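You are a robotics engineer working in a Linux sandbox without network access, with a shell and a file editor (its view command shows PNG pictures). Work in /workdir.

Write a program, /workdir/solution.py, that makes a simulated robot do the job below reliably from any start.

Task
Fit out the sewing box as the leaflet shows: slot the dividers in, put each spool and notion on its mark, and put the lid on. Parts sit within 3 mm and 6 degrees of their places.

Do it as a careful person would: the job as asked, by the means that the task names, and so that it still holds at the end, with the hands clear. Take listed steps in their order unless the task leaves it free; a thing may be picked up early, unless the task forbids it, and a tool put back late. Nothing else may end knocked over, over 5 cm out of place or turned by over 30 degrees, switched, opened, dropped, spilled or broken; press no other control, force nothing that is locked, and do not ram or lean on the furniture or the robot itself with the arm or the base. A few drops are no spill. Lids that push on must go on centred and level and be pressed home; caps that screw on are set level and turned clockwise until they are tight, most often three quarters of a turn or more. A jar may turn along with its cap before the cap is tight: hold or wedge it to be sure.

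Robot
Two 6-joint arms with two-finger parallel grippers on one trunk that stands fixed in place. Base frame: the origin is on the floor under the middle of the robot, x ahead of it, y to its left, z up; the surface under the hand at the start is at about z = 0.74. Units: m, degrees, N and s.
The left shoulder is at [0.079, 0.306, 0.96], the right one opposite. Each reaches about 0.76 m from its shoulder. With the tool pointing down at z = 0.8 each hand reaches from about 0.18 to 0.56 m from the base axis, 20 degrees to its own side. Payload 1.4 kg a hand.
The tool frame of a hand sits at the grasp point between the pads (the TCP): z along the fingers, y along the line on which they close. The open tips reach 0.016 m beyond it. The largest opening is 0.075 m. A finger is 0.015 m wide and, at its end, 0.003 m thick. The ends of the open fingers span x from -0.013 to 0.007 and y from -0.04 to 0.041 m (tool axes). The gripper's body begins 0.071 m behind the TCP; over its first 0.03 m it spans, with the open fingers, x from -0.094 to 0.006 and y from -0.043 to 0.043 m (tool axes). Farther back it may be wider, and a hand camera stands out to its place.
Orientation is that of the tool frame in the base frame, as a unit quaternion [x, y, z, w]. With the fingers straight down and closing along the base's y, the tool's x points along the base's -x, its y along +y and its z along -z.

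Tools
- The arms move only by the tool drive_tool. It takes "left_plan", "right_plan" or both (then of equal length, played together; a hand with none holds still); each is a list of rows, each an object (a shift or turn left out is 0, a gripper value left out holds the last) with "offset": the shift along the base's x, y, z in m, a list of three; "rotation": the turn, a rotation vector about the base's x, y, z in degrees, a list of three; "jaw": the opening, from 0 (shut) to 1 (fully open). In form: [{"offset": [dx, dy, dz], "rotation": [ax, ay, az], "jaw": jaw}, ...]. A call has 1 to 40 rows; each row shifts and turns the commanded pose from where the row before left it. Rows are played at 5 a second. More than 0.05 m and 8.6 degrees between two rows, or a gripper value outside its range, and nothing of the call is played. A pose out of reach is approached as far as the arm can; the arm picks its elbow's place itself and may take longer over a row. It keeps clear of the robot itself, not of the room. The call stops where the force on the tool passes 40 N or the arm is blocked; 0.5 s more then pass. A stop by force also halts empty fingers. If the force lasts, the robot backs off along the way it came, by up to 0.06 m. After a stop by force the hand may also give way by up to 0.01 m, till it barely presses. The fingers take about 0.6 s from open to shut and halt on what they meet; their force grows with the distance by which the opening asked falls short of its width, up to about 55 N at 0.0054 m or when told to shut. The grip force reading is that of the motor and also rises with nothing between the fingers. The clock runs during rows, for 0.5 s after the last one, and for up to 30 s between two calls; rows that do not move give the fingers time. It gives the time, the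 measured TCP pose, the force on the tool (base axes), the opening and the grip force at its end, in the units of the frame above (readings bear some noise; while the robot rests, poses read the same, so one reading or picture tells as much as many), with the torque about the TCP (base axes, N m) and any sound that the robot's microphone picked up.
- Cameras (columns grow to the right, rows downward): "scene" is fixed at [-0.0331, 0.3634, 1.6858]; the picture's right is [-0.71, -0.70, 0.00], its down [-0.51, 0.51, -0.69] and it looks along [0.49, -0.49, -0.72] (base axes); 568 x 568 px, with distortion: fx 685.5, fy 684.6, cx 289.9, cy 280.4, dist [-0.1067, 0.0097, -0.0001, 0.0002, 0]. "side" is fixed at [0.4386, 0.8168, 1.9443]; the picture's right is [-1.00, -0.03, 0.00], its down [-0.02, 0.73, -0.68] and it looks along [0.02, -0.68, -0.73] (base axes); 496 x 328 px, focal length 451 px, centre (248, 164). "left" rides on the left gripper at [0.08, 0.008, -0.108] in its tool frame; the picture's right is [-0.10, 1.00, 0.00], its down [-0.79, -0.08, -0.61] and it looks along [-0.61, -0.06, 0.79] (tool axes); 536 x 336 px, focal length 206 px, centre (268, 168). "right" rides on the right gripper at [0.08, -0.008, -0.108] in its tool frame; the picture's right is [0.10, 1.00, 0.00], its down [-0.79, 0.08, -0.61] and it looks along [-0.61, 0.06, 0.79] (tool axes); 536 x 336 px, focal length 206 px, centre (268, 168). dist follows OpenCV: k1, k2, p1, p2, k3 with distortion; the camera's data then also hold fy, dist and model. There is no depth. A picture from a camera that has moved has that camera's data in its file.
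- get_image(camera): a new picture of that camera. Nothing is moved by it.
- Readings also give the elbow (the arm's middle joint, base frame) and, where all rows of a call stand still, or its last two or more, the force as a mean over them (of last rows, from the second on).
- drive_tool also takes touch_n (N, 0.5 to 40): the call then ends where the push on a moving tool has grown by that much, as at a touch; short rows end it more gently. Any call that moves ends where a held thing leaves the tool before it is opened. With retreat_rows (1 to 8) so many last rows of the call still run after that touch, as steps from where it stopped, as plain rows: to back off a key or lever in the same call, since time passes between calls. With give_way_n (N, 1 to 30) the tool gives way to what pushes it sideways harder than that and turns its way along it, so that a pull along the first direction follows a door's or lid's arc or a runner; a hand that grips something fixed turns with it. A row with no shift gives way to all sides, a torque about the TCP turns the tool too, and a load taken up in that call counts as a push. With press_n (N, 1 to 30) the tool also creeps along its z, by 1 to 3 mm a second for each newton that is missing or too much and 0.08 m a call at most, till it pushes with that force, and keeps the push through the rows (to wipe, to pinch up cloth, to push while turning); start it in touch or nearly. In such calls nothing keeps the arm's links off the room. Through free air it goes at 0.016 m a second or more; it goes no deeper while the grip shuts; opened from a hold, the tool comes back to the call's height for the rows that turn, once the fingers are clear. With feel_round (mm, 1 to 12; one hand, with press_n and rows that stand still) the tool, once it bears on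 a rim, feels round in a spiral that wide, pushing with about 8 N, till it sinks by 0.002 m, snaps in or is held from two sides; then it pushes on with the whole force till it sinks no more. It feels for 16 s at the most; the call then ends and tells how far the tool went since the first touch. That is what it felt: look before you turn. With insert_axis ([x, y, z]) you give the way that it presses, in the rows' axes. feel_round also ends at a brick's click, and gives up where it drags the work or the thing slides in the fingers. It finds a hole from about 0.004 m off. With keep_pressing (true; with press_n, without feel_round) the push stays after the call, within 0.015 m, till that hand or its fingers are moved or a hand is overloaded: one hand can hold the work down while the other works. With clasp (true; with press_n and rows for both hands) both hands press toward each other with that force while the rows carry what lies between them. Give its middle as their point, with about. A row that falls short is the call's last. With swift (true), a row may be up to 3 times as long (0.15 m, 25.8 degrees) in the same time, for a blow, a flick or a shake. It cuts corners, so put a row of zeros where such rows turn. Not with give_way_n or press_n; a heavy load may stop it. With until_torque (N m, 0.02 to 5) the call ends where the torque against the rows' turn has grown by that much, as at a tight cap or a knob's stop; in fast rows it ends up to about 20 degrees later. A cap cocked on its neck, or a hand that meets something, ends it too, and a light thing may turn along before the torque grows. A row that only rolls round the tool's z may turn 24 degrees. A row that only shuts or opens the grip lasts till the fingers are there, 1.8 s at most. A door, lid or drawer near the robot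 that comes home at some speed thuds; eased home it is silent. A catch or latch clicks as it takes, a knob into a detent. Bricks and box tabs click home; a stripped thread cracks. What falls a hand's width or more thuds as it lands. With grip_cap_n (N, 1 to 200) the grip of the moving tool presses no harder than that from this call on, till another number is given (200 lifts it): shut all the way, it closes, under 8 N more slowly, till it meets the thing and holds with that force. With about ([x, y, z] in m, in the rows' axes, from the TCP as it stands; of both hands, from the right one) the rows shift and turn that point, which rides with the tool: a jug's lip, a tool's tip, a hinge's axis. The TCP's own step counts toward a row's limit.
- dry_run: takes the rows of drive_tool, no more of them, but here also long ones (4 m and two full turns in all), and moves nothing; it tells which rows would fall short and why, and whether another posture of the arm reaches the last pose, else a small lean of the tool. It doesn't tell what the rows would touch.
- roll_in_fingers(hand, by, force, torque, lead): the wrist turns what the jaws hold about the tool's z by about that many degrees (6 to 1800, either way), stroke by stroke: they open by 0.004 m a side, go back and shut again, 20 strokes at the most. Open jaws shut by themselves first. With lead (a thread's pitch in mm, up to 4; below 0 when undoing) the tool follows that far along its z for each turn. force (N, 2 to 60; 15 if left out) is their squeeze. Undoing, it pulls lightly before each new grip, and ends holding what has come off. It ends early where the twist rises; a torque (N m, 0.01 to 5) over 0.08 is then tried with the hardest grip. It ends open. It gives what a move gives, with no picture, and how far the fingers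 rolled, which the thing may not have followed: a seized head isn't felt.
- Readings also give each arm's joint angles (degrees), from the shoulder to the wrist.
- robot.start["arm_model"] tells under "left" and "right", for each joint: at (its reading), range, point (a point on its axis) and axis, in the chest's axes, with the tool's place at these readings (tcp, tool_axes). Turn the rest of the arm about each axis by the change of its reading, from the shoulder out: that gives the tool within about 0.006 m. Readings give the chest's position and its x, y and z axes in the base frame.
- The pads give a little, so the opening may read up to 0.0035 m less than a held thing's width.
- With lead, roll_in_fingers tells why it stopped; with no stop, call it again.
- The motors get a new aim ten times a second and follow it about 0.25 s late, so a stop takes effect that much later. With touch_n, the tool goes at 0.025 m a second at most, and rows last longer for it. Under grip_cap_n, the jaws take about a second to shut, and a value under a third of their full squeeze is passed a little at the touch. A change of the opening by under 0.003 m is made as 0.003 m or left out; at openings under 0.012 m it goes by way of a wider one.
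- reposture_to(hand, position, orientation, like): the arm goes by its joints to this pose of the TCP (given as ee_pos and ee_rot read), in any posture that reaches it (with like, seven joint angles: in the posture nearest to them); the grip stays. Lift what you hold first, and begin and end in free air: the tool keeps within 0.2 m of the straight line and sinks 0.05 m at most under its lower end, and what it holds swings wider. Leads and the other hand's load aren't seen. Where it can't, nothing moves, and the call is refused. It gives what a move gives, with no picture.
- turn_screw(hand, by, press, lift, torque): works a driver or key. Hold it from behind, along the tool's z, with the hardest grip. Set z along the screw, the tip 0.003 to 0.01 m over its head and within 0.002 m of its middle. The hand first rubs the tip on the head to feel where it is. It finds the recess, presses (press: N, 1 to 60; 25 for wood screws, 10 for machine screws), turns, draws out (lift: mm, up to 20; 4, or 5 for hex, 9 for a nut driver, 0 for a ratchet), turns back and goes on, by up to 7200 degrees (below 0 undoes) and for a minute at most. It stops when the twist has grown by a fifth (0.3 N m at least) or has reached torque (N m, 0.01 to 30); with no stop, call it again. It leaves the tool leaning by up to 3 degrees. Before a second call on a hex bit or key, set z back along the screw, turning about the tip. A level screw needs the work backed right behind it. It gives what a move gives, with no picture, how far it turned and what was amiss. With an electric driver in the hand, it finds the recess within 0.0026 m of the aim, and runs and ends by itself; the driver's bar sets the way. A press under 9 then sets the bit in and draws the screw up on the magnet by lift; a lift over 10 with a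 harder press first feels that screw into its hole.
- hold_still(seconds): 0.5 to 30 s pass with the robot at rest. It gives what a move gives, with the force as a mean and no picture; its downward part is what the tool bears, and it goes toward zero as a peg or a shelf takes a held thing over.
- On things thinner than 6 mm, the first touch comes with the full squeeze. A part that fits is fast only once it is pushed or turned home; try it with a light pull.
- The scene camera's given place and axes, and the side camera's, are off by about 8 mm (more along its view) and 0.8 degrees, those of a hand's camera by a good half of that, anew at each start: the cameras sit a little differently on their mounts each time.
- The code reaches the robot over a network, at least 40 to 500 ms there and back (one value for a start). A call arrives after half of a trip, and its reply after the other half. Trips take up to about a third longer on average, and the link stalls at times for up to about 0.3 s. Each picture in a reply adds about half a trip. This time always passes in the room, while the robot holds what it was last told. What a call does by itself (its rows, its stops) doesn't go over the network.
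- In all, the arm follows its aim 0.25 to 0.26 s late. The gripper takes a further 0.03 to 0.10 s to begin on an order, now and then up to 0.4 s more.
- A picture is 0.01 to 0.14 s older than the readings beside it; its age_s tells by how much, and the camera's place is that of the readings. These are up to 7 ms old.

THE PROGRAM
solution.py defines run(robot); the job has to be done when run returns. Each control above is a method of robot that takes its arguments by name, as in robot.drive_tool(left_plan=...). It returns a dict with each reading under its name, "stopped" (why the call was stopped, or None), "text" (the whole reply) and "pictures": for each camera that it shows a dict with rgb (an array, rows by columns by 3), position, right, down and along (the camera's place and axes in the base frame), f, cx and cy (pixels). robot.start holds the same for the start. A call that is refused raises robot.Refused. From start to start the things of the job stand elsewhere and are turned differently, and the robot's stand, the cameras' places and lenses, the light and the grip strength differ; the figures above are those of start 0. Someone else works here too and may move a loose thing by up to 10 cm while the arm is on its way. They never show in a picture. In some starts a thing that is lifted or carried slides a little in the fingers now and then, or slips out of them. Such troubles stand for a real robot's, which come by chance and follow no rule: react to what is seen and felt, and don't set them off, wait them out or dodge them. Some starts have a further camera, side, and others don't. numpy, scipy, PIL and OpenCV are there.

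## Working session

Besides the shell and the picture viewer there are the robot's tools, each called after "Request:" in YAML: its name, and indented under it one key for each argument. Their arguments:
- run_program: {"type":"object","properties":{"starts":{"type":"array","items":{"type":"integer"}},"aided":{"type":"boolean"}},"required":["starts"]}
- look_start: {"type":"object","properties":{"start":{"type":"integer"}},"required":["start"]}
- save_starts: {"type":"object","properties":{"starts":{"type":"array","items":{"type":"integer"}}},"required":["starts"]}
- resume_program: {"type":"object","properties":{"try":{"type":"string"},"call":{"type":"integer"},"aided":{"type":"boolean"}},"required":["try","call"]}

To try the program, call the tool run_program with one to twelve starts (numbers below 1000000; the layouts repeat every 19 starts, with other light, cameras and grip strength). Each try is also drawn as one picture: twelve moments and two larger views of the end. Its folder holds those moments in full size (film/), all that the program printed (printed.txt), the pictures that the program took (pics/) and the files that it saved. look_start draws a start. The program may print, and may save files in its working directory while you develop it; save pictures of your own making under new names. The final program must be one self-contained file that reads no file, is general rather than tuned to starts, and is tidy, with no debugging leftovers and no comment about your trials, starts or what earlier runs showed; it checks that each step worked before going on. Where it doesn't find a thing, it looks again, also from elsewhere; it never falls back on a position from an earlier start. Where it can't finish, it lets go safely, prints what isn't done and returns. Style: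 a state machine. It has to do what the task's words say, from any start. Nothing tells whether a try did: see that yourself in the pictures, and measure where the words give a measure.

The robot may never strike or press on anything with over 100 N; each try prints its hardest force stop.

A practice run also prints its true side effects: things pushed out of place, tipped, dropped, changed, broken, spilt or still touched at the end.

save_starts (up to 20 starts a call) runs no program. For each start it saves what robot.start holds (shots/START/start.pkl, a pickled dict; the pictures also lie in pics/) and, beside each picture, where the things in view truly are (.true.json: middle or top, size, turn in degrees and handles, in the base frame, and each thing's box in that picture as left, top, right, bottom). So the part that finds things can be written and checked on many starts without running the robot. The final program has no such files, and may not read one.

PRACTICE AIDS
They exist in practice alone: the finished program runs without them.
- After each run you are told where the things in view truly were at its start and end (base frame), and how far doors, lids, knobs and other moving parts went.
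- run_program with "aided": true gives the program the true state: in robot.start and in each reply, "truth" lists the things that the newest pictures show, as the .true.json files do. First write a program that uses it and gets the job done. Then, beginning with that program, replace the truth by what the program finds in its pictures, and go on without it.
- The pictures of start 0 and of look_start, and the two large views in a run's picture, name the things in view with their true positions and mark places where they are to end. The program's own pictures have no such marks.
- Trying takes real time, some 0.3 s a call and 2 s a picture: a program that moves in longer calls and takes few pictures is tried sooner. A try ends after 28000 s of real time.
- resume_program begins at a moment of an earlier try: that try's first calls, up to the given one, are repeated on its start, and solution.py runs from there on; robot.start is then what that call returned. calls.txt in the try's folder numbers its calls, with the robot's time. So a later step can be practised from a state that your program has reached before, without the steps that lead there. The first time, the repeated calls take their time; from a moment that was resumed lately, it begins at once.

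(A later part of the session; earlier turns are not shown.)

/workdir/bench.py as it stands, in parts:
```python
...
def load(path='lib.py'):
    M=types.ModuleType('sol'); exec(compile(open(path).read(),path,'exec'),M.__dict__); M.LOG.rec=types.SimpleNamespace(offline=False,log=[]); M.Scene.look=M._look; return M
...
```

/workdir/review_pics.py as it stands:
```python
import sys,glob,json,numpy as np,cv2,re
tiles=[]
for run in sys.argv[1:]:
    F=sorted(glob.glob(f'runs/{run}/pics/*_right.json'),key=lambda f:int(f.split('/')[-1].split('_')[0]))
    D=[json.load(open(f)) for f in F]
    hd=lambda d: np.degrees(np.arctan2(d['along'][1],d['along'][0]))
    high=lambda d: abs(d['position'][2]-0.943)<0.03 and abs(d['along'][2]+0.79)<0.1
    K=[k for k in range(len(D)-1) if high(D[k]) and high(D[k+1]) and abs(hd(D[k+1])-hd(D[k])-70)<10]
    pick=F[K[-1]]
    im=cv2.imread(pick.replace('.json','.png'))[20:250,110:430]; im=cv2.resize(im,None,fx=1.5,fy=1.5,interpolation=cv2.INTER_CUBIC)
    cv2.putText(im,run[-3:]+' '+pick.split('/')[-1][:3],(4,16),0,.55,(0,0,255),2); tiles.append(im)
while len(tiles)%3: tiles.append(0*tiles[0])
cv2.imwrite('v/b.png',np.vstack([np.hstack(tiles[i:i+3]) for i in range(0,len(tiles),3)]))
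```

```bash
cd /workdir && python - <<'E'
import glob,json,numpy as np
for s in range(240,250):
    F=sorted(glob.glob(f'runs/039_start{s}/pics/*_right.json'),key=lambda f:int(f.split('/')[-1].split('_')[0]))
    D=[json.load(open(f)) for f in F]
    hd=lambda d: np.degrees(np.arctan2(d['along'][1],d['along'][0]))
    high=lambda d: abs(d['position'][2]-0.943)<0.03 and abs(d['along'][2]+0.79)<0.1
    K=[k for k in range(len(D)-1) if high(D[k]) and high(D[k+1]) and abs(hd(D[k+1])-hd(D[k])-70)<10]
    print(s,len(F),[F[k].split('/')[-1] for k in K])
    if not K:
        for f,d in list(zip(F,D))[-30:]:
            print('   ',f.split('/')[-1],np.round(d['position'],3),np.round(d['along'],2),round(hd(d)))
E
grep -n "def review" -A45 solution.py | head -90
```

```text
240 91 ['593_right.json']
241 103 ['546_right.json']
242 105 ['443_right.json', '628_right.json']
243 60 ['556_right.json']
244 144 ['512_right.json', '563_right.json']
245 110 ['485_right.json', '536_right.json']
246 99 ['609_right.json']
247 122 ['507_right.json']
248 98 ['544_right.json', '607_right.json']
249 87 []
    355_right.json [ 0.341 -0.345  0.93 ] [ 0.5   0.03 -0.86] 4
    357_right.json [ 0.34  -0.345  0.909] [ 0.51  0.04 -0.86] 5
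    361_right.json [ 0.339 -0.345  0.974] [ 0.51  0.04 -0.86] 5
    363_right.json [ 0.23  -0.128  0.96 ] [ 0.41  0.3  -0.86] 36
    365_right.json [ 0.228 -0.125  0.938] [ 0.41  0.31 -0.86] 37
    368_right.json [ 0.229 -0.127  0.925] [ 0.41  0.3  -0.86] 37
    375_right.json [ 0.228 -0.125  0.907] [ 0.41  0.31 -0.86] 37
    380_right.json [ 0.228 -0.126  0.956] [ 0.42  0.31 -0.85] 37
    382_right.json [ 0.281 -0.197  0.899] [ 0.79  0.2  -0.58] 14
    384_right.json [ 0.281 -0.198  0.864] [ 0.79  0.2  -0.58] 14
    386_right.json [ 0.28  -0.199  0.842] [ 0.79  0.21 -0.58] 15
    393_right.json [ 0.282 -0.198  0.917] [ 0.79  0.2  -0.58] 14
    395_right.json [ 0.308 -0.088  0.945] [-0.12  0.53 -0.84] 103
    398_right.json [ 0.306 -0.086  0.923] [-0.13  0.54 -0.83] 104
    400_right.json [ 0.306 -0.088  0.907] [-0.14  0.54 -0.83] 104
    406_right.json [ 0.306 -0.086  0.889] [-0.13  0.54 -0.83] 104
    411_right.json [ 0.308 -0.087  0.938] [-0.13  0.54 -0.83] 104
    445_right.json [ 0.247 -0.017  0.955] [ 0.53  0.01 -0.85] 1
    447_right.json [ 0.311 -0.084  0.957] [ 0.08  0.52 -0.85] 81
    449_right.json [ 0.501 -0.476  0.864] [ 0.98 -0.1  -0.18] -6
    451_right.json [ 0.501 -0.479  0.829] [ 0.98 -0.12 -0.18] -7
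    453_right.json [ 0.5   -0.479  0.807] [ 0.98 -0.11 -0.18] -6
    460_right.json [ 0.489 -0.475  0.89 ] [ 0.97 -0.1  -0.23] -6
    464_right.json [ 0.29  -0.15   0.855] [ 0.19  0.97 -0.15] 79
    469_right.json [ 0.295 -0.142  0.841] [ 0.17  0.97 -0.15] 80
    472_right.json [ 0.296 -0.142  0.83 ] [ 0.17  0.97 -0.16] 80
    475_right.json [ 0.297 -0.142  0.829] [ 0.17  0.97 -0.15] 80
    479_right.json [ 0.297 -0.142  0.829] [ 0.17  0.97 -0.15] 80
    482_right.json [ 0.298 -0.142  0.827] [ 0.16  0.98 -0.14] 81
    488_right.json [ 0.306 -0.136  0.874] [ 0.16  0.98 -0.11] 81
2423:    def review(self):
2424-        """Look over everything in the box once more before the lid goes on."""
2425-        scene, arm = self.scene, self.rig.right
2426-        parts = [thing for thing in self.planner.seats if thing is not scene.lid]
2427-        self.rig.go_home(self.rig.left)
2428-        for thing in parts:
2429-            if thing.local is not None:
2430-                thing.loosen((0.7, 0.7, 0.2), 0.5)
2431-        for heading in (0, 70):
2432-            if scene.box.local is not None and self.rig.travel(
2433-                    {arm: tool_pose(scene.box.pose()[:3, 3] + 95 * UP, heading * DEG)}, {arm: FULL_OPEN}):
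2434-                scene.look([arm], [scene.box, *parts])
2435-        amiss = [thing for thing in parts if not self.is_seated(thing, 0.8)]
2436-        self.given_up = [thing for thing in self.given_up if thing in amiss]
2437-        self.todo = [thing for thing in amiss if thing not in self.given_up] + [scene.lid]
2438-        self.reviewed = len(self.todo) == 1
2439-        return State.CHOOSE
2440-
2441-    def dropped(self):
2442-        """The thing has left the hand: see where it went."""
2443-        thing, arm = self.move[:2]
2444-        print(f'The {thing.name} slipped out of the fingers.')
2445-        below = self.scene.rested(thing.solid, thing.centre(), self.origin[:3, :3])
2446-        self.scene.lose(thing, [self.origin, below])
2447-        arm.held = None
2448-        self.rig.relax(arm)
2449-        self.rig.jaws(arm, FULL_OPEN)
2450-        self.rig.steer(arm, lifted(arm.pose()), 25)
2451-        # One picture is not enough for a divider, seen end on, or for what may lie at any height.
2452-        if thing not in self.scene.dividers and not self.scene.over_box(below[:3, 3]):
2453-            self.scene.relocate(thing, self.scene.look(self.watchers))
2454-        return State.CHOOSE
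2455-
2456-    def finish(self):
2457-        """Tell what is not done, put back anything that is still held, and clear the hands."""
2458-        undone = [thing.name for thing in self.planner.seats if thing in self.todo + self.given_up]
2459-        print('Not done: ' + ', '.join(undone) if undone else 'The sewing box is fitted out and closed.')
2460-        if self.move is not None and self.move.arm.held is not None:
2461-            self.move, self.goal = self.move._replace(final=False), self.origin
2462-            self.rig.travel({self.move.arm: self.load_at(30)}, speed=25)
2463-            self.steer_load(0, 8)
2464-            self.release()
2465-        for arm in self.rig.arms:
2466-            self.rig.go_home(arm)
2467-        return State.DONE
2468-
```

```bash
cd /workdir && sed -i 's/-70)<10\]/-70)<15]/' review_pics.py && rm -f v/b.png && python review_pics.py 039_start24{0..9} && ls -la v/b.png
```

```text
-rw-r--r-- 1 agent agent 2284917 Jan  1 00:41 v/b.png
```

View /workdir/v/b.png

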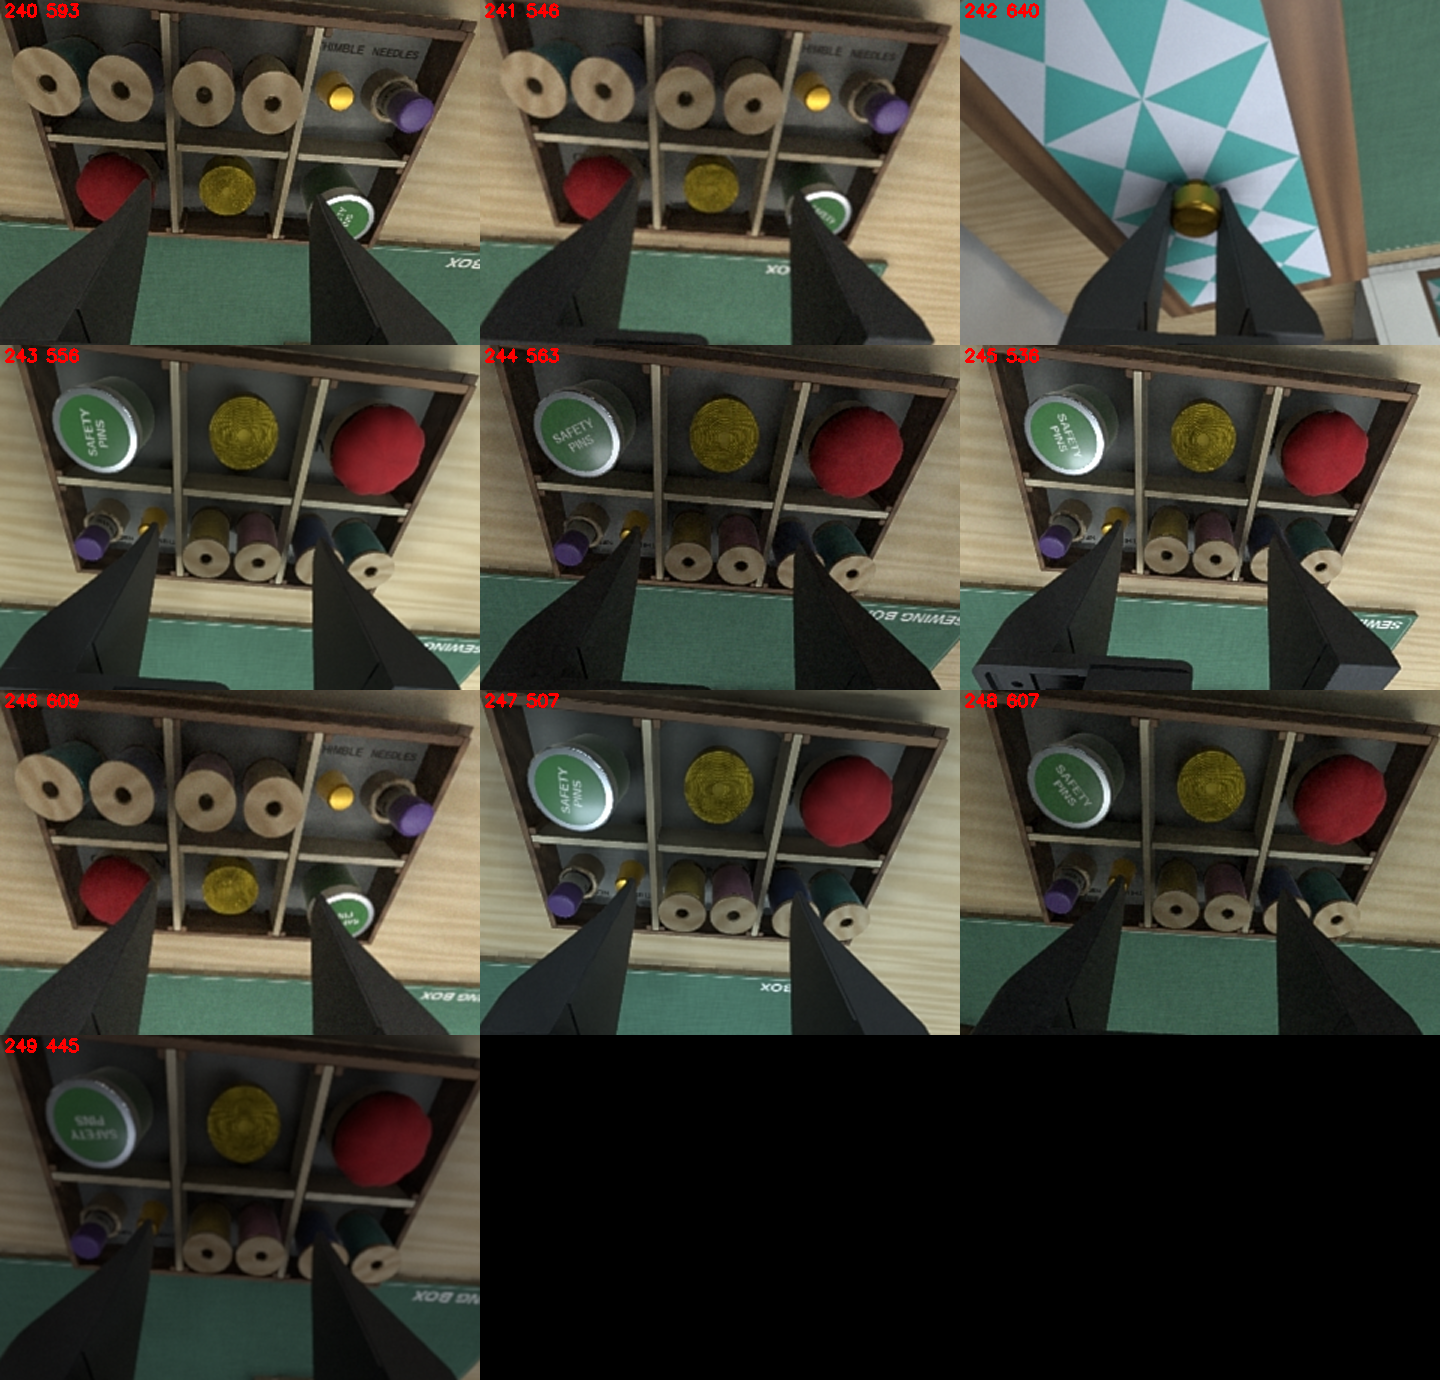

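```bash
cd /workdir && python - <<'E'
import cv2,numpy as np
T=[]
for f in ['039_start242/pics/628_right.png','039_start242/pics/630_right.png','039_start246/pics/609_right.png','039_start246/pics/611_right.png']:
    im=cv2.imread('runs/'+f)
    if im is None: print('missing',f); continue
    im=cv2.resize(im[0:300,90:450],None,fx=2,fy=2,interpolation=cv2.INTER_CUBIC); cv2.putText(im,f[9:12]+' '+f[-13:-10],(4,20),0,.7,(0,0,255),2); T.append(im)
while len(T)%2: T.append(0*T[0])
cv2.imwrite('v/c.png',np.vstack([np.hstack(T[i:i+2]) for i in range(0,len(T),2)]))
E
cat runs/039_start246/printed.txt | tail -40; ls runs/039_start246/pics | tail -30; cat rp.py | head -60; grep -n "^class \|^def " solution.py
```

```text
The sewing box is fitted out and closed.
615_right.json
615_right.png
617_right.json
617_right.png
625_right.json
625_right.png
629_right.json
629_right.png
630_left.json
630_left.png
635_right.json
635_right.png
636_left.json
636_left.png
641_right.json
641_right.png
642_left.json
642_left.png
644_right.json
644_right.png
645_left.json
645_left.png
647_right.json
647_right.png
648_left.json
648_left.png
653_right.json
653_right.png
655_left.json
655_left.png
import pickle,glob,cv2,numpy as np,json
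np.set_printoptions(precision=2,suppress=True,linewidth=170)
def unpack(r):
    r=dict(r); r['pictures']={k:dict(p,rgb=cv2.imdecode(p['rgb'],1)) for k,p in r.get('pictures',{}).items()}; return r
def folder(run): return sorted(glob.glob(f'/workdir/runs/*{run}'))[-1]
class Done(BaseException): pass
class Replay:
    offline=True
    class Refused(Exception): pass
    def __init__(s,run):
        s.all=pickle.load(open(folder(run)+'/rec.pkl','rb')); s.start=unpack(s.all[0][2]); s.i=0
    @property
    def log(s): return s.all[:s.i+1]
    def __getattr__(s,n):
        def call(**k):
            s.i+=1
            if s.i>=len(s.all): raise Done('end')
            if s.all[s.i][0]!=n or (n=='get_image' and k!=s.all[s.i][1]): raise Done(f'diverged at {s.i}')
            return unpack(s.all[s.i][2])
        return call
def start(i): return pickle.load(open(f'/workdir/shots/{i}/start.pkl','rb'))
26:def unit(v):
30:def about(axis, angle):
40:def frame(place=(0, 0, 0), turn=None):
48:def flat(x, y, z, yaw=0.0):
52:def inverse(pose):
56:def carry(pose, points):
60:def rotation(vector):
64:def rotvec(matrix):
68:def nudge(step):
73:def shifted(pose, by):
77:def raised(pose, height):
81:def between(a, b, share):
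86:def twists(pose):
93:def yaw_of(pose):
97:def lean_of(pose):
101:def differ(a, b, shift, turn):
107:def spread(shift, turn):
123:def tool_pose(place, heading, tilt=0.0, roll=0.0):
128:def chain(shoulder, q):
145:def solve_joints(shoulder, pose):
196:def tone(rgb):
200:def shade(paint, normal):
205:def oddness(tones, expected, paint):
210:def likelihood(tones, expected, paint):
218:class Solid:
321:def gap_between(a, pose_a, b, pose_b, most=25.0):
333:def block(xs, ys, zs, paint):
337:def turned(profile, x=0.0, y=0.0):
344:def finger(side, sections):
351:def sewing_box():
372:def divider(half, notches, notch_z):
383:def rack(rows):
389:def spool(colour):
440:class Belief:
472:class Arm:
594:class Thing:
645:class View:
825:def fit(belief, views, things, keys, reaches, wobble=(0.4, 0.1)):
903:def eased(pose_at, speed=ROW_SHIFT):
912:def lifted(tool, load=None):
919:def in_rows(arm, path):
936:class Rig:
1049:def turns(count, tip=0.0, span=360):
1054:def likeliest(found, count):
1064:class Scene:
1380:def grips_at(place, heading, width, tilts, depths=(6,), cost=0.0):
1387:def spins(count):
1391:class Planner:
1885:class State(enum.Enum):
1890:class Job:
2470:def run(robot):
```

View /workdir/v/c.png

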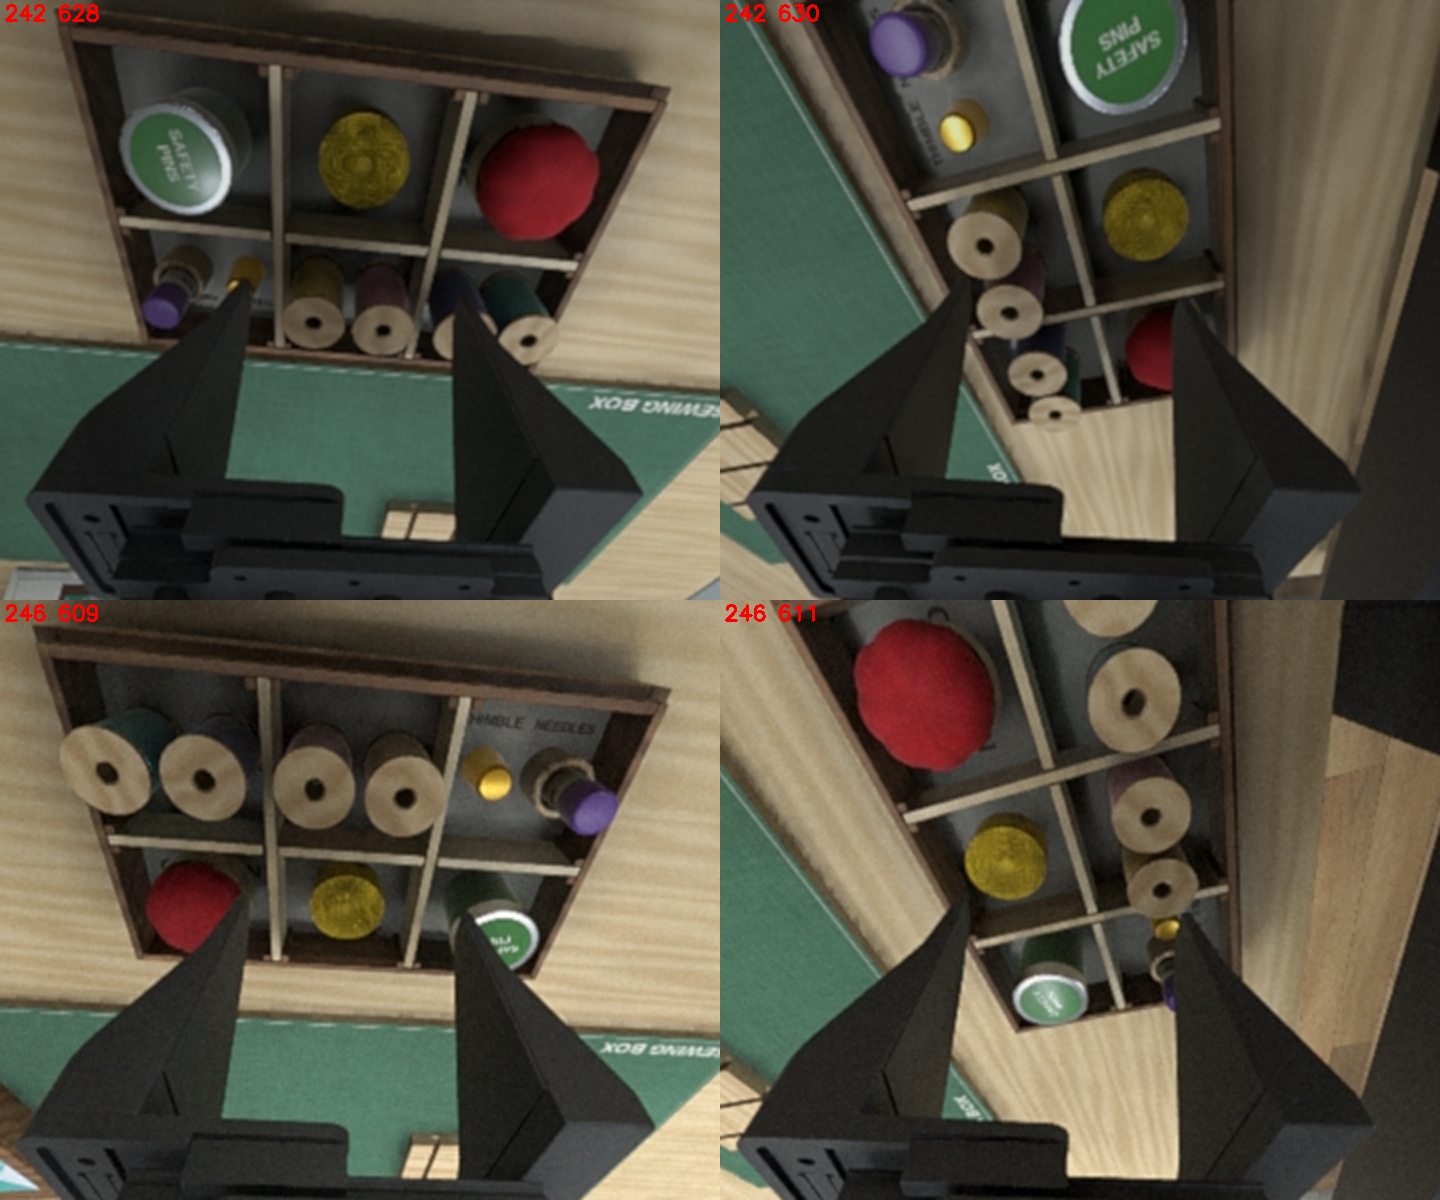

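```bash
cd /workdir && sed -n 389,902p solution.py
```

```text
def spool(colour):
    return Solid(cones=turned([
        (-0.05, 0, 4, 4, 'hole'), (0, 2.95, 14.3, 14.3, 'beech'), (2.95, 3, 14.3, 14.3, 'ledge'),
        (3, 5, 12, 13.4, colour), (5, 40, 13.4, 13.4, colour), (40, 42, 13.4, 12, colour),
        (42, 42.05, 14.3, 14.3, 'ledge'), (42.05, 45, 14.3, 14.3, 'beech'), (45, 45.05, 4, 4, 'hole')]),
        step=3)


FLOOR, SHOULDER, LIP = 6.0, 25.5, 33.5
CROSS_X, ROW_Y, THIMBLE_X, NEEDLES_X = 35.7, 34.0, 56.1, 87.1
PEG_X = {'yellow': 16.3, 'pink': -16.3, 'blue': -55.1, 'teal': -87.6}
FINGERS = {side: finger(side, [(16, -6.1, 7, 0, 1.8), (4, -17.2, 7.3, 0, 3.85),
                               (-12.3, -29.1, 7.75, 0.4, 6.5), (-45, -58.5, 8.65, 2.4, 19.5)])
           for side in (-1, 1)}
KNUCKLES = {side: finger(side, [(-45, -59, 9, 2, 20.5), (-52, -66, 9.5, 2, 24.5),
                                (-70, -80, 10, 2, 25)]) for side in (-1, 1)}
HAND = Solid([block((-94, 10), (-48, 48), (-101, -71), 'black'),
              block((-10, 10), (-45, 45), (-71, -57), 'black'),
              block((-80, -10), (-35, 35), (-250, -101), 'black'),
              block((-10, 70), (-12, 12), (-124, -112), 'black')], step=8)
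CAMERA = Solid([block((-13, 13), (-13, 13), (-26, 0), 'black')], step=6)
HAND_CORNERS = np.array([(x, y, z) for side in (-1, 1) for x, y, z in (
    (7, 40 * side, 16), (-7, 40 * side, 16), (-94, 48 * side, -71), (70, 24 * side, -94),
    (100, 24 * side, -112))])
HAND_ENDS = np.array([(-94, -48, -71), (-94, 48, -71), (100, 0, -108)])
TRUNK = Solid([block((-150, 175), (-500, 500), (TABLE, 862), 'black'),
               block((-150, 125), (-400, 400), (862, 1300), 'black')], step=200)
BOX_SPACE = Solid([block((-113, 113), (-73, 73), (0, 36), 'walnut')], step=8)
BOARD = Solid([block((-155, 155), (-400, 400), (0, 7.9), 'beech'),
               block((-155, 155), (-400, 400), (7.9, 8), 'board')], step=10)
BOX = sewing_box()
RACK_ROWS = ((104.5, -42), (64.5, 0), (64.5, 42))
RACK, FULL_RACK = rack(()), rack(RACK_ROWS)
LID = Solid([block((-113, 113), (-73, 73), (0, 34.9), 'walnut'),
             block((-100.2, 100.2), (-50.1, 50.1), (34.9, 35), 'patch')],
            turned([(35, 45, 7.7, 7.7, 'brass'), (45, 56, 11.7, 11.7, 'brass')]), step=5)
LONG_DIVIDER = divider(104.5, (-CROSS_X, CROSS_X), (0, 13.6))
SHORT_DIVIDER = divider(64.5, (0,), (14.6, 28))
NEEDLE_CASE = Solid(cones=turned([(0, 20.8, 7.5, 7.5, 'purple'), (20.8, 32, 8.2, 8.2, 'white'),
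                                  (32, 46.4, 8.2, 8.2, 'purple')]), step=2.5)
THIMBLE = Solid(cones=turned([(0, 20.8, 9.2, 7.4, 'brass'), (20.8, 23.3, 7.4, 6, 'brass')]), step=2.5)
TIN = Solid(cones=turned([(0, 33.4, 18.4, 18.4, 'green'), (33.4, 42.9, 19.5, 19.5, 'steel'),
                          (42.9, 42.95, 16.4, 16.4, 'green')]), step=3)
TAPE = Solid(cones=turned([(0, 19, 19, 19, 'tape')]), step=3)
CUSHION = Solid(cones=turned([(0, 17.5, 22.4, 22.4, 'beech'), (17.5, 24, 21.7, 23.7, 'red'),
                              (24, 28, 23.7, 23.3, 'red'), (28, 34, 23.3, 21.2, 'red'),
                              (34, 39, 21.2, 16.7, 'red'), (39, 42, 16.7, 4, 'red')]), step=3)


# ----------------------------------------------------- what the robot believes

class Belief:
    """The joint covariance of the errors of everything that is estimated."""

    def __init__(self):
        self.cov = np.zeros((0, 0))
        self.members = []

    def enrol(self, member, cov):
        self.members.append(member)
        self.cov = block_diag(self.cov, cov)
        return slice(len(self.cov) - len(cov), len(self.cov))

    def reset(self, slot, cov):
        self.cov[slot, :] = self.cov[:, slot] = 0
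        self.cov[slot, slot] = cov

    def loosen(self, slot, cov):
        self.cov[slot, slot] += cov

    def correct(self, step):
        for member in self.members:
            member.correct(step[member.slot])

    def snapshot(self):
        return self.cov.copy(), [dict(vars(member)) for member in self.members]

    def restore(self, snapshot):
        self.cov = snapshot[0].copy()
        for member, state in zip(self.members, snapshot[1]):
            vars(member).update(state)


class Arm:
    """An arm's readings, its last command and its calibration.

    The true joint angles are the read ones plus offsets, plus sag under
    gravity, plus a play that changes as the joints move.  The shoulder's
    place and lean and the links' lengths have small errors, too.
    """

    PLAY = np.array([0.14, 0.06, 0.06, 0.1, 0.12, 0.12]) * DEG
    # Offsets (6), sag (4), play (6), shoulder's place (3) and lean (2), lengths (3).
    USUAL = np.r_[np.zeros(6), np.array([0.6, -0.1, 0.35, 2.1]) * DEG, np.zeros(6),
                  -1, 0, -1.8, 0, -0.9 * DEG, -1.4, -0.85, -0.85]
    DOUBT = np.r_[np.array([0.7, 0.3, 0.3, 3.8, 1.8, 3, 0.15, 0.15, 0.15, 0.4]) * DEG, PLAY,
                  2, 2, 2.5, 0.2 * DEG, 0.4 * DEG, 2, 2, 2]

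    def __init__(self, name, belief, start):
        self.name, self.belief = name, belief
        self.side = 1 if name == 'left' else -1
        self.shoulder = np.array([60.0, 300.0 * self.side, 960.0])
        self.errors = self.USUAL
        picture = start['pictures'][name]
        axes = np.array([picture['right'], picture['down'], picture['along']]).T
        axes = Rotation.from_matrix(self.pose_read(start)[:3, :3].T @ axes).as_matrix()
        self.mount = frame((80, 8 * self.side, -108), axes)
        # The offsets turn the tool but leave its place right in the middle of its range.
        middle = tool_pose((450, 290 * self.side, 940), 0)
        _, points, axes = chain(self.shoulder, solve_joints(self.shoulder, middle))
        root = np.diag(self.DOUBT)
        root[16:19, :6] = 0.9 * np.cross(axes, points - middle[:3, 3]).T * self.DOUBT[:6]
        self.slot = belief.enrol(self, block_diag(root @ root.T, spread((3.3, 3.3, 6.5), 0.35)))
        self.play = slice(self.slot.start + 10, self.slot.start + 16)
        self.mount_slot = slice(self.slot.stop - 6, self.slot.stop)
        self.home = tool_pose((280, 380 * self.side, 950), 0, 8 * DEG)
        self.held = None
        self.sag = np.zeros(6)
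        self.aim = self.pose_read(start)
        self.joints = solve_joints(self.shoulder, self.aim)
        self.read(start)

    def pose_read(self, reply):
        return frame(1000 * np.array(reply[self.name + '_ee_pos']),
                     Rotation.from_quat(reply[self.name + '_ee_rot']).as_matrix())

    def read(self, reply):
        """Take over new readings; the play is forgotten as far as the joints moved."""
        joints = solve_joints(self.shoulder, self.pose_read(reply))
        joints = self.joints if joints is None else joints
        moved = abs(joints - self.joints)
        self.forget_play(np.exp(-moved.max() / (20 * DEG) - np.minimum(moved / (2 * DEG), 0.25)))
        self.joints = joints
        self.width = 1000 * reply[self.name + '_grip_width']
        self.force = np.array(reply[self.name + '_force'])

    def forget_play(self, keep=np.zeros(6), scale=1.0):
        """Keep only a share of what is known of each joint's play, which grows under a load."""
        play = self.PLAY * (scale if self.held is None else max(scale, self.held.heft))
        cov = self.belief.cov
        cov[self.play, :] *= keep[:, None]
        cov[:, self.play] *= keep
        self.belief.loosen(self.play, np.diag((1 - keep ** 2) * play ** 2))
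        self.errors = self.errors * np.r_[np.ones(10), keep, np.ones(8)]

    def correct(self, step):
        self.errors = self.errors + step[:-6]
        self.mount = self.mount @ nudge(step[-6:])

    def bending(self, joints):
        """Matrices that turn the errors into joint angles and into a twist of the arm."""
        tool, points, axes = chain(self.shoulder, joints)
        weight = carry(tool, np.array([-40.0, 0.0, -130.0])) - points
        levers = (axes[:, 1] * weight[:, 0] - axes[:, 0] * weight[:, 1])[1:5] / (400, 250, 100, 100)
        angles = np.hstack([np.eye(6), np.eye(6)[:, 1:5] * levers, np.eye(6), np.zeros((6, 8))])
        twist = np.zeros((6, 24))
        twist[:5, 16:21] = np.eye(5)
        x, y, z = self.shoulder
        twist[:3, 19:21] = (0, -z), (z, 0), (-y, x)
        twist[:3, 21:] = unit(points[2:5] - points[1:4]).T
        return angles, twist

    def pose(self, joints=None):
        """The true pose of the tool."""
        joints = self.joints if joints is None else joints
        angles, twist = self.bending(joints)
        return nudge(twist @ self.errors) @ chain(self.shoulder, joints + angles @ self.errors)[0]

    def tool_twists(self, joints):
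        """Base-frame twists of the tool per error in the belief."""
        angles, twist = self.bending(joints)
        _, points, axes = chain(self.shoulder, joints + angles @ self.errors)
        out = np.zeros((6, len(self.belief.cov)))
        out[:, self.slot][:, :-6] = np.c_[np.cross(points, axes), axes].T @ angles + twist
        return out

    def joints_for(self, pose, rounds=3):
        """The readings at which the tool truly has this pose, or None."""
        angles, twist = self.bending(self.joints)
        for left in range(rounds, 0, -1):
            true = solve_joints(self.shoulder, inverse(nudge(twist @ self.errors)) @ pose)
            if true is None:
                return None
            joints = true - angles @ self.errors
            if left > 1:
                angles, twist = self.bending(joints)
        return joints

    def strain(self, pose):
        """How awkward a pose is: 0 for an easy one, infinite beyond the joints' limits."""
        joints = self.joints_for(pose, 2) if pose[1, 3] * self.side > -200 else None
        if joints is None:
            return np.inf
        slack = min((joints - JOINT_LOW).min(), (JOINT_HIGH - joints).min())
        if slack < 2 * DEG:
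            return np.inf
        return 1.5 * max(0, 1 - slack / (20 * DEG)) ** 2 + 0.12 * joints[4:] @ joints[4:]

    def gripper(self, tool, width):
        """The placed solids of the hand."""
        jaws = [(solids[side], tool @ frame((0, side * width / 2, 0)))
                for solids in (FINGERS, KNUCKLES) for side in (-1, 1)]
        return jaws + [(HAND, tool), (CAMERA, tool @ self.mount)]


class Thing:
    """A rigid thing; its pose is in the base frame, or in that of what holds it.

    It is sought by its `paints` and near the poses `clues`, in the orientations
    `rests`, and is taken to be in place while at least the share `crisp` of its
    edges shows.  An arm that holds it has `heft` times its usual play.
    """

    def __init__(self, name, solid, belief, paints='', rests=(), crisp=0.48, heft=1.0):
        self.name, self.solid, self.belief = name, solid, belief
        self.paints, self.rests, self.crisp, self.heft = paints, rests, crisp, heft
        self.local = None
        self.holder = None
        self.clues = []
        self.slot = belief.enrol(self, spread(1, 1))

    def correct(self, step):
        if self.local is not None:
            self.local = self.local @ nudge(step)

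    def pose(self):
        return self.local if self.holder is None else self.holder.pose() @ self.local

    def centre(self):
        return carry(self.pose(), self.solid.middle)

    def doubt(self, shift, turn):
        """A covariance from deviations along the axes of the base or of the holder."""
        axes = block_diag(self.local[:3, :3], self.local[:3, :3])
        return axes.T @ spread(shift, turn) @ axes

    def put(self, pose, shift, turn, holder=None):
        self.holder = holder
        self.local = pose if holder is None else inverse(holder.pose()) @ pose
        self.belief.reset(self.slot, self.doubt(shift, turn))

    def loosen(self, shift, turn):
        self.belief.loosen(self.slot, self.doubt(shift, turn))

    def let_sink(self, depth):
        """Allow for having slid straight up or down."""
        way = np.r_[self.pose()[2, :3], np.zeros(3)]
        self.belief.loosen(self.slot, depth ** 2 * np.outer(way, way))


# ------------------------------------------------------------------ seeing

# How much darker or lighter than expected one side of an edge may be, and the trust in that.
SHADOWS = {0: 1.0, -0.35: 0.8, 0.35: 0.8, -0.7: 0.6, 0.7: 0.6}


class View:
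    """One picture from a hand camera, with the arms' readings beside it."""

    def __init__(self, picture, arm, arms):
        self.arm = arm
        self.postures = {a: (a.joints, a.width) for a in arms}
        self.rgb = picture['rgb'].astype(np.float32)
        self.linear = (self.rgb / 255) ** 2.2
        self.focal = picture['f']
        self.centre = np.array([picture['cx'], picture['cy']]) - 0.5
        self.size = np.array(self.rgb.shape[1::-1])
        self.wobble = np.zeros(6)
        self.cast = None
        self.stage([])

    def stage(self, things):
        """Place the camera, the hands and the things as they are now believed to be."""
        self.tools = {arm: arm.pose(joints) for arm, (joints, _) in self.postures.items()}
        self.pose = self.tools[self.arm] @ self.arm.mount @ nudge(self.wobble)
        self.placed = {thing: (thing.solid, self.pose_of(thing)) for thing in things}
        self.backdrop = None
        for arm, (_, width) in self.postures.items():
            parts = arm.gripper(self.tools[arm], width)
            for k, part in enumerate(parts[:-1] if arm is self.arm else parts):
                self.placed[arm, k] = part

    def pose_of(self, thing):
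        if thing is None or thing in self.tools:
            return self.tools.get(thing, np.eye(4))
        return self.pose_of(thing.holder) @ thing.local

    def project(self, points):
        local = carry(inverse(self.pose), points)
        return local[:, :2] / np.maximum(local[:, 2:], 1.0) * self.focal + self.centre

    def within(self, pixels, margin=3):
        return ((pixels > margin) & (pixels < self.size - 1 - margin)).all(1)

    def rays(self, pixels):
        return unit(np.c_[(pixels - self.centre) / self.focal, np.ones(len(pixels))]) \
            @ self.pose[:3, :3].T

    def on_level(self, pixels, height):
        rays, eye = self.rays(pixels), self.pose[:3, 3]
        return eye + rays * (height - eye[2]) / np.minimum(rays[:, 2:], -1e-3)

    def trace(self, rays, placed=None):
        """Depth, paint and normal of what the models put along each ray."""
        eye = self.pose[:3, 3]
        depth = np.minimum((TABLE - eye[2]) / np.minimum(rays[:, 2], -1e-6), 3000.0)
        paint = np.zeros(len(rays), int)
        normal = np.tile(UP, (len(rays), 1))
        for solid, pose in self.placed.values() if placed is None else placed:
            middle = carry(pose, solid.middle) - eye
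            k = np.flatnonzero(middle @ middle - np.maximum(rays @ middle, 0) ** 2
                               < solid.radius ** 2)
            if len(k):
                d, p, n = solid.cast(carry(inverse(pose), eye), rays[k] @ pose[:3, :3])
                nearer = d < depth[k]
                k = k[nearer]
                depth[k], paint[k], normal[k] = d[nearer], p[nearer], n[nearer] @ pose[:3, :3].T
        return depth, paint, normal

    def colours(self, points):
        """The picture's colours at points, or None unless all of them are in plain view."""
        pixels, sight = self.project(points), points - self.pose[:3, 3]
        hidden = self.trace(unit(sight))[0] < np.linalg.norm(sight, axis=1) - 5
        if hidden.any() or not self.within(pixels).all():
            return None
        return cv2.remap(self.rgb, pixels[None].astype(np.float32), None, cv2.INTER_LINEAR)[0]

    def grid(self, step):
        return np.mgrid[step // 2:self.size[0]:step, step // 2:self.size[1]:step].reshape(2, -1).T

    def balance(self):
        """Estimate the picture's exposure and colour cast from the large surfaces."""
        pixels = self.grid(12)
        rays = self.rays(pixels)
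        depth, paint, normal = self.trace(rays)
        x, y, _ = (self.pose[:3, 3] + rays * depth[:, None]).T
        known = np.isin(paint, [PAINTS.index(p) for p in ('table', 'board', 'liner', 'patch')])
        known &= (normal[:, 2] > 0.9) & (x > 190) & (x < 700) & (y > -650) & (y < 380)
        casts = (tone(self.rgb[pixels[:, 1], pixels[:, 0]]) - TONE_UP[paint])[known]
        casts = casts[np.hypot(casts[:, 1], casts[:, 2]) < 0.35]
        self.cast = np.median(casts, 0) if len(casts) > 15 else np.zeros(3)

    def gain(self, points, expected, paint, margin):
        """How much better than the staged models surfaces at these points explain the picture.

        Gives the log likelihood ratios, and which points are in view and no
        more than `margin` behind what is staged.
        """
        if self.backdrop is None:
            pixels = self.grid(2)
            depth, behind, normal = self.trace(self.rays(pixels))
            tones = tone(cv2.blur(self.rgb, (3, 3))[pixels[:, 1], pixels[:, 0]]) - self.cast
            self.backdrop = depth, tones, likelihood(tones, shade(behind, normal), behind)
        depth, tones, known = self.backdrop
        pixels = self.project(points.reshape(-1, 3))
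        seen = self.within(pixels, 0).reshape(points.shape[:-1])
        index = np.where(seen, (((pixels / 2).astype(int)) @ (self.size[1] // 2, 1)).reshape(seen.shape), 0)
        seen &= np.linalg.norm(points - self.pose[:3, 3], axis=-1) < depth[index] + margin
        return seen * (likelihood(tones[index], expected, paint) - known[index]), seen

    def template(self, solid, pose, count):
        """Evenly spread points on what would show of a solid, with their tones and paints."""
        eye, middle = self.pose[:3, 3], carry(pose, solid.middle)
        plane = np.linalg.svd([middle - eye])[2][1:]
        grid = np.mgrid[-count:count + 1, -count:count + 1].reshape(2, -1).T
        rays = unit(middle - eye + grid @ plane * 1.1 * solid.radius / count)
        depth, paint, normal = solid.cast(carry(inverse(pose), eye), rays @ pose[:3, :3])
        k = np.isfinite(depth)
        return eye + rays[k] * depth[k, None], shade(paint[k], normal[k] @ pose[:3, :3].T), paint[k]

    def edges(self, key):
        """Those points on a placed solid's edges that should show as clean steps."""
        solid, pose = self.placed[key]
        eye = self.pose[:3, 3]
        local, along = solid.outline(carry(inverse(pose), eye))
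        points = carry(pose, local)
        pixels = self.project(points)
        k = np.flatnonzero(self.within(pixels) & ((points - eye) @ self.pose[:3, 2] > 15))
        far = np.linalg.norm(points[k] - eye, axis=1)
        k = k[self.trace((points[k] - eye) / far[:, None])[0] > far - 1.2]
        tangent = (self.project(points[k] + 0.1 * along[k] @ pose[:3, :3].T) - pixels[k]) * 10
        across = unit(tangent)[:, ::-1] * (-1, 1)
        beside = pixels[k] + np.array([-1.8, -0.3, 0.3, 1.8])[:, None, None] * across
        depth, paint, normal = self.trace(self.rays(beside.reshape(-1, 2)))
        tones = shade(paint, normal).reshape(4, -1, 3)
        logs = tones @ TONE_TO_LOG
        steps = np.linalg.norm(np.diff(logs, axis=0), axis=2)
        clean = (steps[1] > 0.18) & (np.maximum(steps[0], steps[2]) < 0.45 * steps[1])
        depth, paint = depth.reshape(4, -1)[1:3], paint.reshape(4, -1)[1:3]
        clean &= (paint[0] != paint[1]) | (normal.reshape(4, -1, 3)[1:3].prod(0).sum(1) < 0.6)
        own = depth < np.linalg.norm(points[k] - eye, axis=1) + 6
        own &= (paint != 0) | (paint[::-1] == 0)
        share = np.minimum(np.linalg.norm(tangent, axis=1) * solid.step / 4, 1)
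        share *= np.where((paint[0] == paint[1]) & own.all(0), 0.4, 1)
        found = dict(index=k, local=local[k], pixel=pixels[k], across=across, paint=paint.T,
                     tone=tones[1:3].transpose(1, 0, 2), own=own.T, contrast=logs[2] - logs[1],
                     share=share)
        return {name: value[clean] for name, value in found.items()}

    def match(self, edges, reach):
        """Search across each edge point; gives the offsets found and their weights."""
        pitch = max(0.5, reach / 12)
        half = int(round(max(1.0, reach / 5) / pitch))
        count = int(reach / pitch) + half + 1
        offsets = np.arange(-count, count + 1) * pitch
        across = edges['across']
        profile = 0
        for aside in np.array([-1, 0, 1]) * max(0.8, pitch):
            at = (edges['pixel'] + aside * across[:, ::-1] * (1, -1))[:, None] \
                + offsets[:, None] * across[:, None]
            profile = profile + cv2.remap(self.linear, at.astype(np.float32), None,
                                          cv2.INTER_CUBIC, borderMode=cv2.BORDER_REPLICATE) / 3
        total = np.cumsum(np.pad(np.maximum(profile, 1e-4), ((0, 0), (1, 0), (0, 0))), axis=1)
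        means = (total[:, half:] - total[:, :-half]) / half
        before, after = means[:, :-half], means[:, half:]
        offsets = (offsets[half - 1:-half] + offsets[half:len(offsets) - half + 1]) / 2
        wanted = np.linalg.norm(edges['contrast'], axis=1)[:, None]
        tones = [tone(255 * side ** (1 / 2.2)) for side in (before, after)]
        change = (tones[1] - tones[0]) @ TONE_TO_LOG
        contrast = np.max([trust * (change * unit(edges['contrast'] + shadow)[:, None]).sum(2)
                           for shadow, trust in SHADOWS.items()], 0)
        slope = np.linalg.norm((after - before) / (means.mean(1, keepdims=True) + 0.01), axis=2)
        odd = sum(edges['own'][:, s, None]
                  * oddness(tones[s] - self.cast, edges['tone'][:, s, None], edges['paint'][:, s, None])
                  for s in (0, 1)) / np.maximum(edges['own'].sum(1), 1)[:, None]
        likely = 1 / (1 + (odd / (20 if reach > 10 else 50)) ** 2)
        score = np.minimum(contrast, 0.4 * wanted) * likely * np.exp(-0.5 * (offsets / reach) ** 2)
        peak = (slope[:, 1:-1] >= slope[:, :-2]) & (slope[:, 1:-1] > slope[:, 2:])
        score = np.where(peak, score[:, 1:-1], 0)
        row, best = np.arange(len(score)), score.argmax(1)
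        a, b, c = (slope[row, best + k] for k in range(3))
        offset = offsets[best + 1] + pitch / 2 * (a - c) / np.minimum(a - 2 * b + c, -1e-9)
        weight = np.clip((contrast * likely)[row, best + 1] / 0.25, 0, 1) * (score[row, best] > 0.03)
        return np.where(weight > 0, offset, 0), weight


def fit(belief, views, things, keys, reaches, wobble=(0.4, 0.1)):
    """Adjust the belief until the edges of some models lie on those in the pictures.

    `keys` are things, or (arm, number) for fingers; the search across the
    edges narrows through `reaches` (pixels).  Gives per key how many edge
    points should be in view and which share of them is found in place.
    """
    size = len(belief.cov)
    prior = block_diag(np.linalg.inv(belief.cov), *[np.linalg.inv(spread(*wobble))] * len(views))
    total = np.r_[np.zeros(size), np.concatenate([view.wobble for view in views])]
    for reach in reaches:
        matches = []
        for view in views:
            view.stage(things)
            if view.cast is None or reach > 10:
                view.balance()
            matches.append({})
            for key in keys:
                edges = view.edges(key)
                if len(edges['index']):
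                    offset, edges['weight'] = view.match(edges, reach)
                    edges['found'] = edges['pixel'] + offset[:, None] * edges['across']
                    matches[-1][key] = edges
        for _ in range(3):
            info, pull = prior.copy(), prior @ total
            for number, (view, matched) in enumerate(zip(views, matches)):
                view.stage(things)
                moves = {arm: np.pad(arm.tool_twists(joints), ((0, 0), (0, 6 * len(views))))
                         for arm, (joints, _) in view.postures.items()}
                camera = moves[view.arm].copy()
                camera[:, view.arm.mount_slot] = twists(view.pose)
                camera[:, size + 6 * number:size + 6 * number + 6] = twists(view.pose)
                for key, edges in matched.items():
                    pose = view.placed[key][1]
                    move, link = -camera, key[0] if isinstance(key, tuple) else key
                    while isinstance(link, Thing):
                        move[:, link.slot] = twists(view.pose_of(link))
                        link = link.holder
                    move += moves.get(link, 0)
                    points = carry(pose, edges['local'])
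                    seen, across = carry(inverse(view.pose), points), edges['across']
                    edges['miss'] = ((view.project(points) - edges['found']) * across).sum(1)
                    slope = np.c_[across, -(across * seen[:, :2]).sum(1) / seen[:, 2]]
                    slope = (slope * view.focal / seen[:, 2:]) @ view.pose[:3, :3].T
                    slope = np.c_[slope, np.cross(points, slope)]
                    weight = edges['weight'] * edges['share'] / (0.3 + 0.25 * reach) ** 2 \
                        / (1 + (edges['miss'] / (0.3 + 0.3 * reach)) ** 2) ** 2
                    info += move.T @ (slope.T * weight @ slope) @ move
                    pull += move.T @ (slope.T @ (weight * edges['miss']))
            step = -np.linalg.solve(info, pull)
            total += step
            belief.correct(step)
            for view, shake in zip(views, total[size:].reshape(-1, 6)):
                view.wobble = shake.copy()
    cov = np.linalg.inv(info)[:size, :size]
    belief.cov = (cov + cov.T) / 2
    quality = {}
    for key in keys:
        sets = [matched[key] for matched in matches if key in matched]
        count = sum(edges['share'].sum() for edges in sets)
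        good = sum(edges['share'] @ ((edges['weight'] > 0) & (abs(edges['miss']) < 0.8))
                   for edges in sets)
        quality[key] = (count, good / max(count, 1e-9))
    for view, matched in zip(views, matches):
        view.stage(things)
        view.matched = matched
    return quality


# ------------------------------------------------------------------ moving

ROW_SHIFT, ROW_TURN, ELBOW_ROWS = 35.0, 8.0, 10000
FULL_OPEN = 75.0
CLEAR_HEIGHT = TABLE + 75
# How far each joint trails its command once it slides.
FRICTION = np.array([0.16, 0.36, 0.14, 0.12, 0.26, 0.19]) * DEG
```

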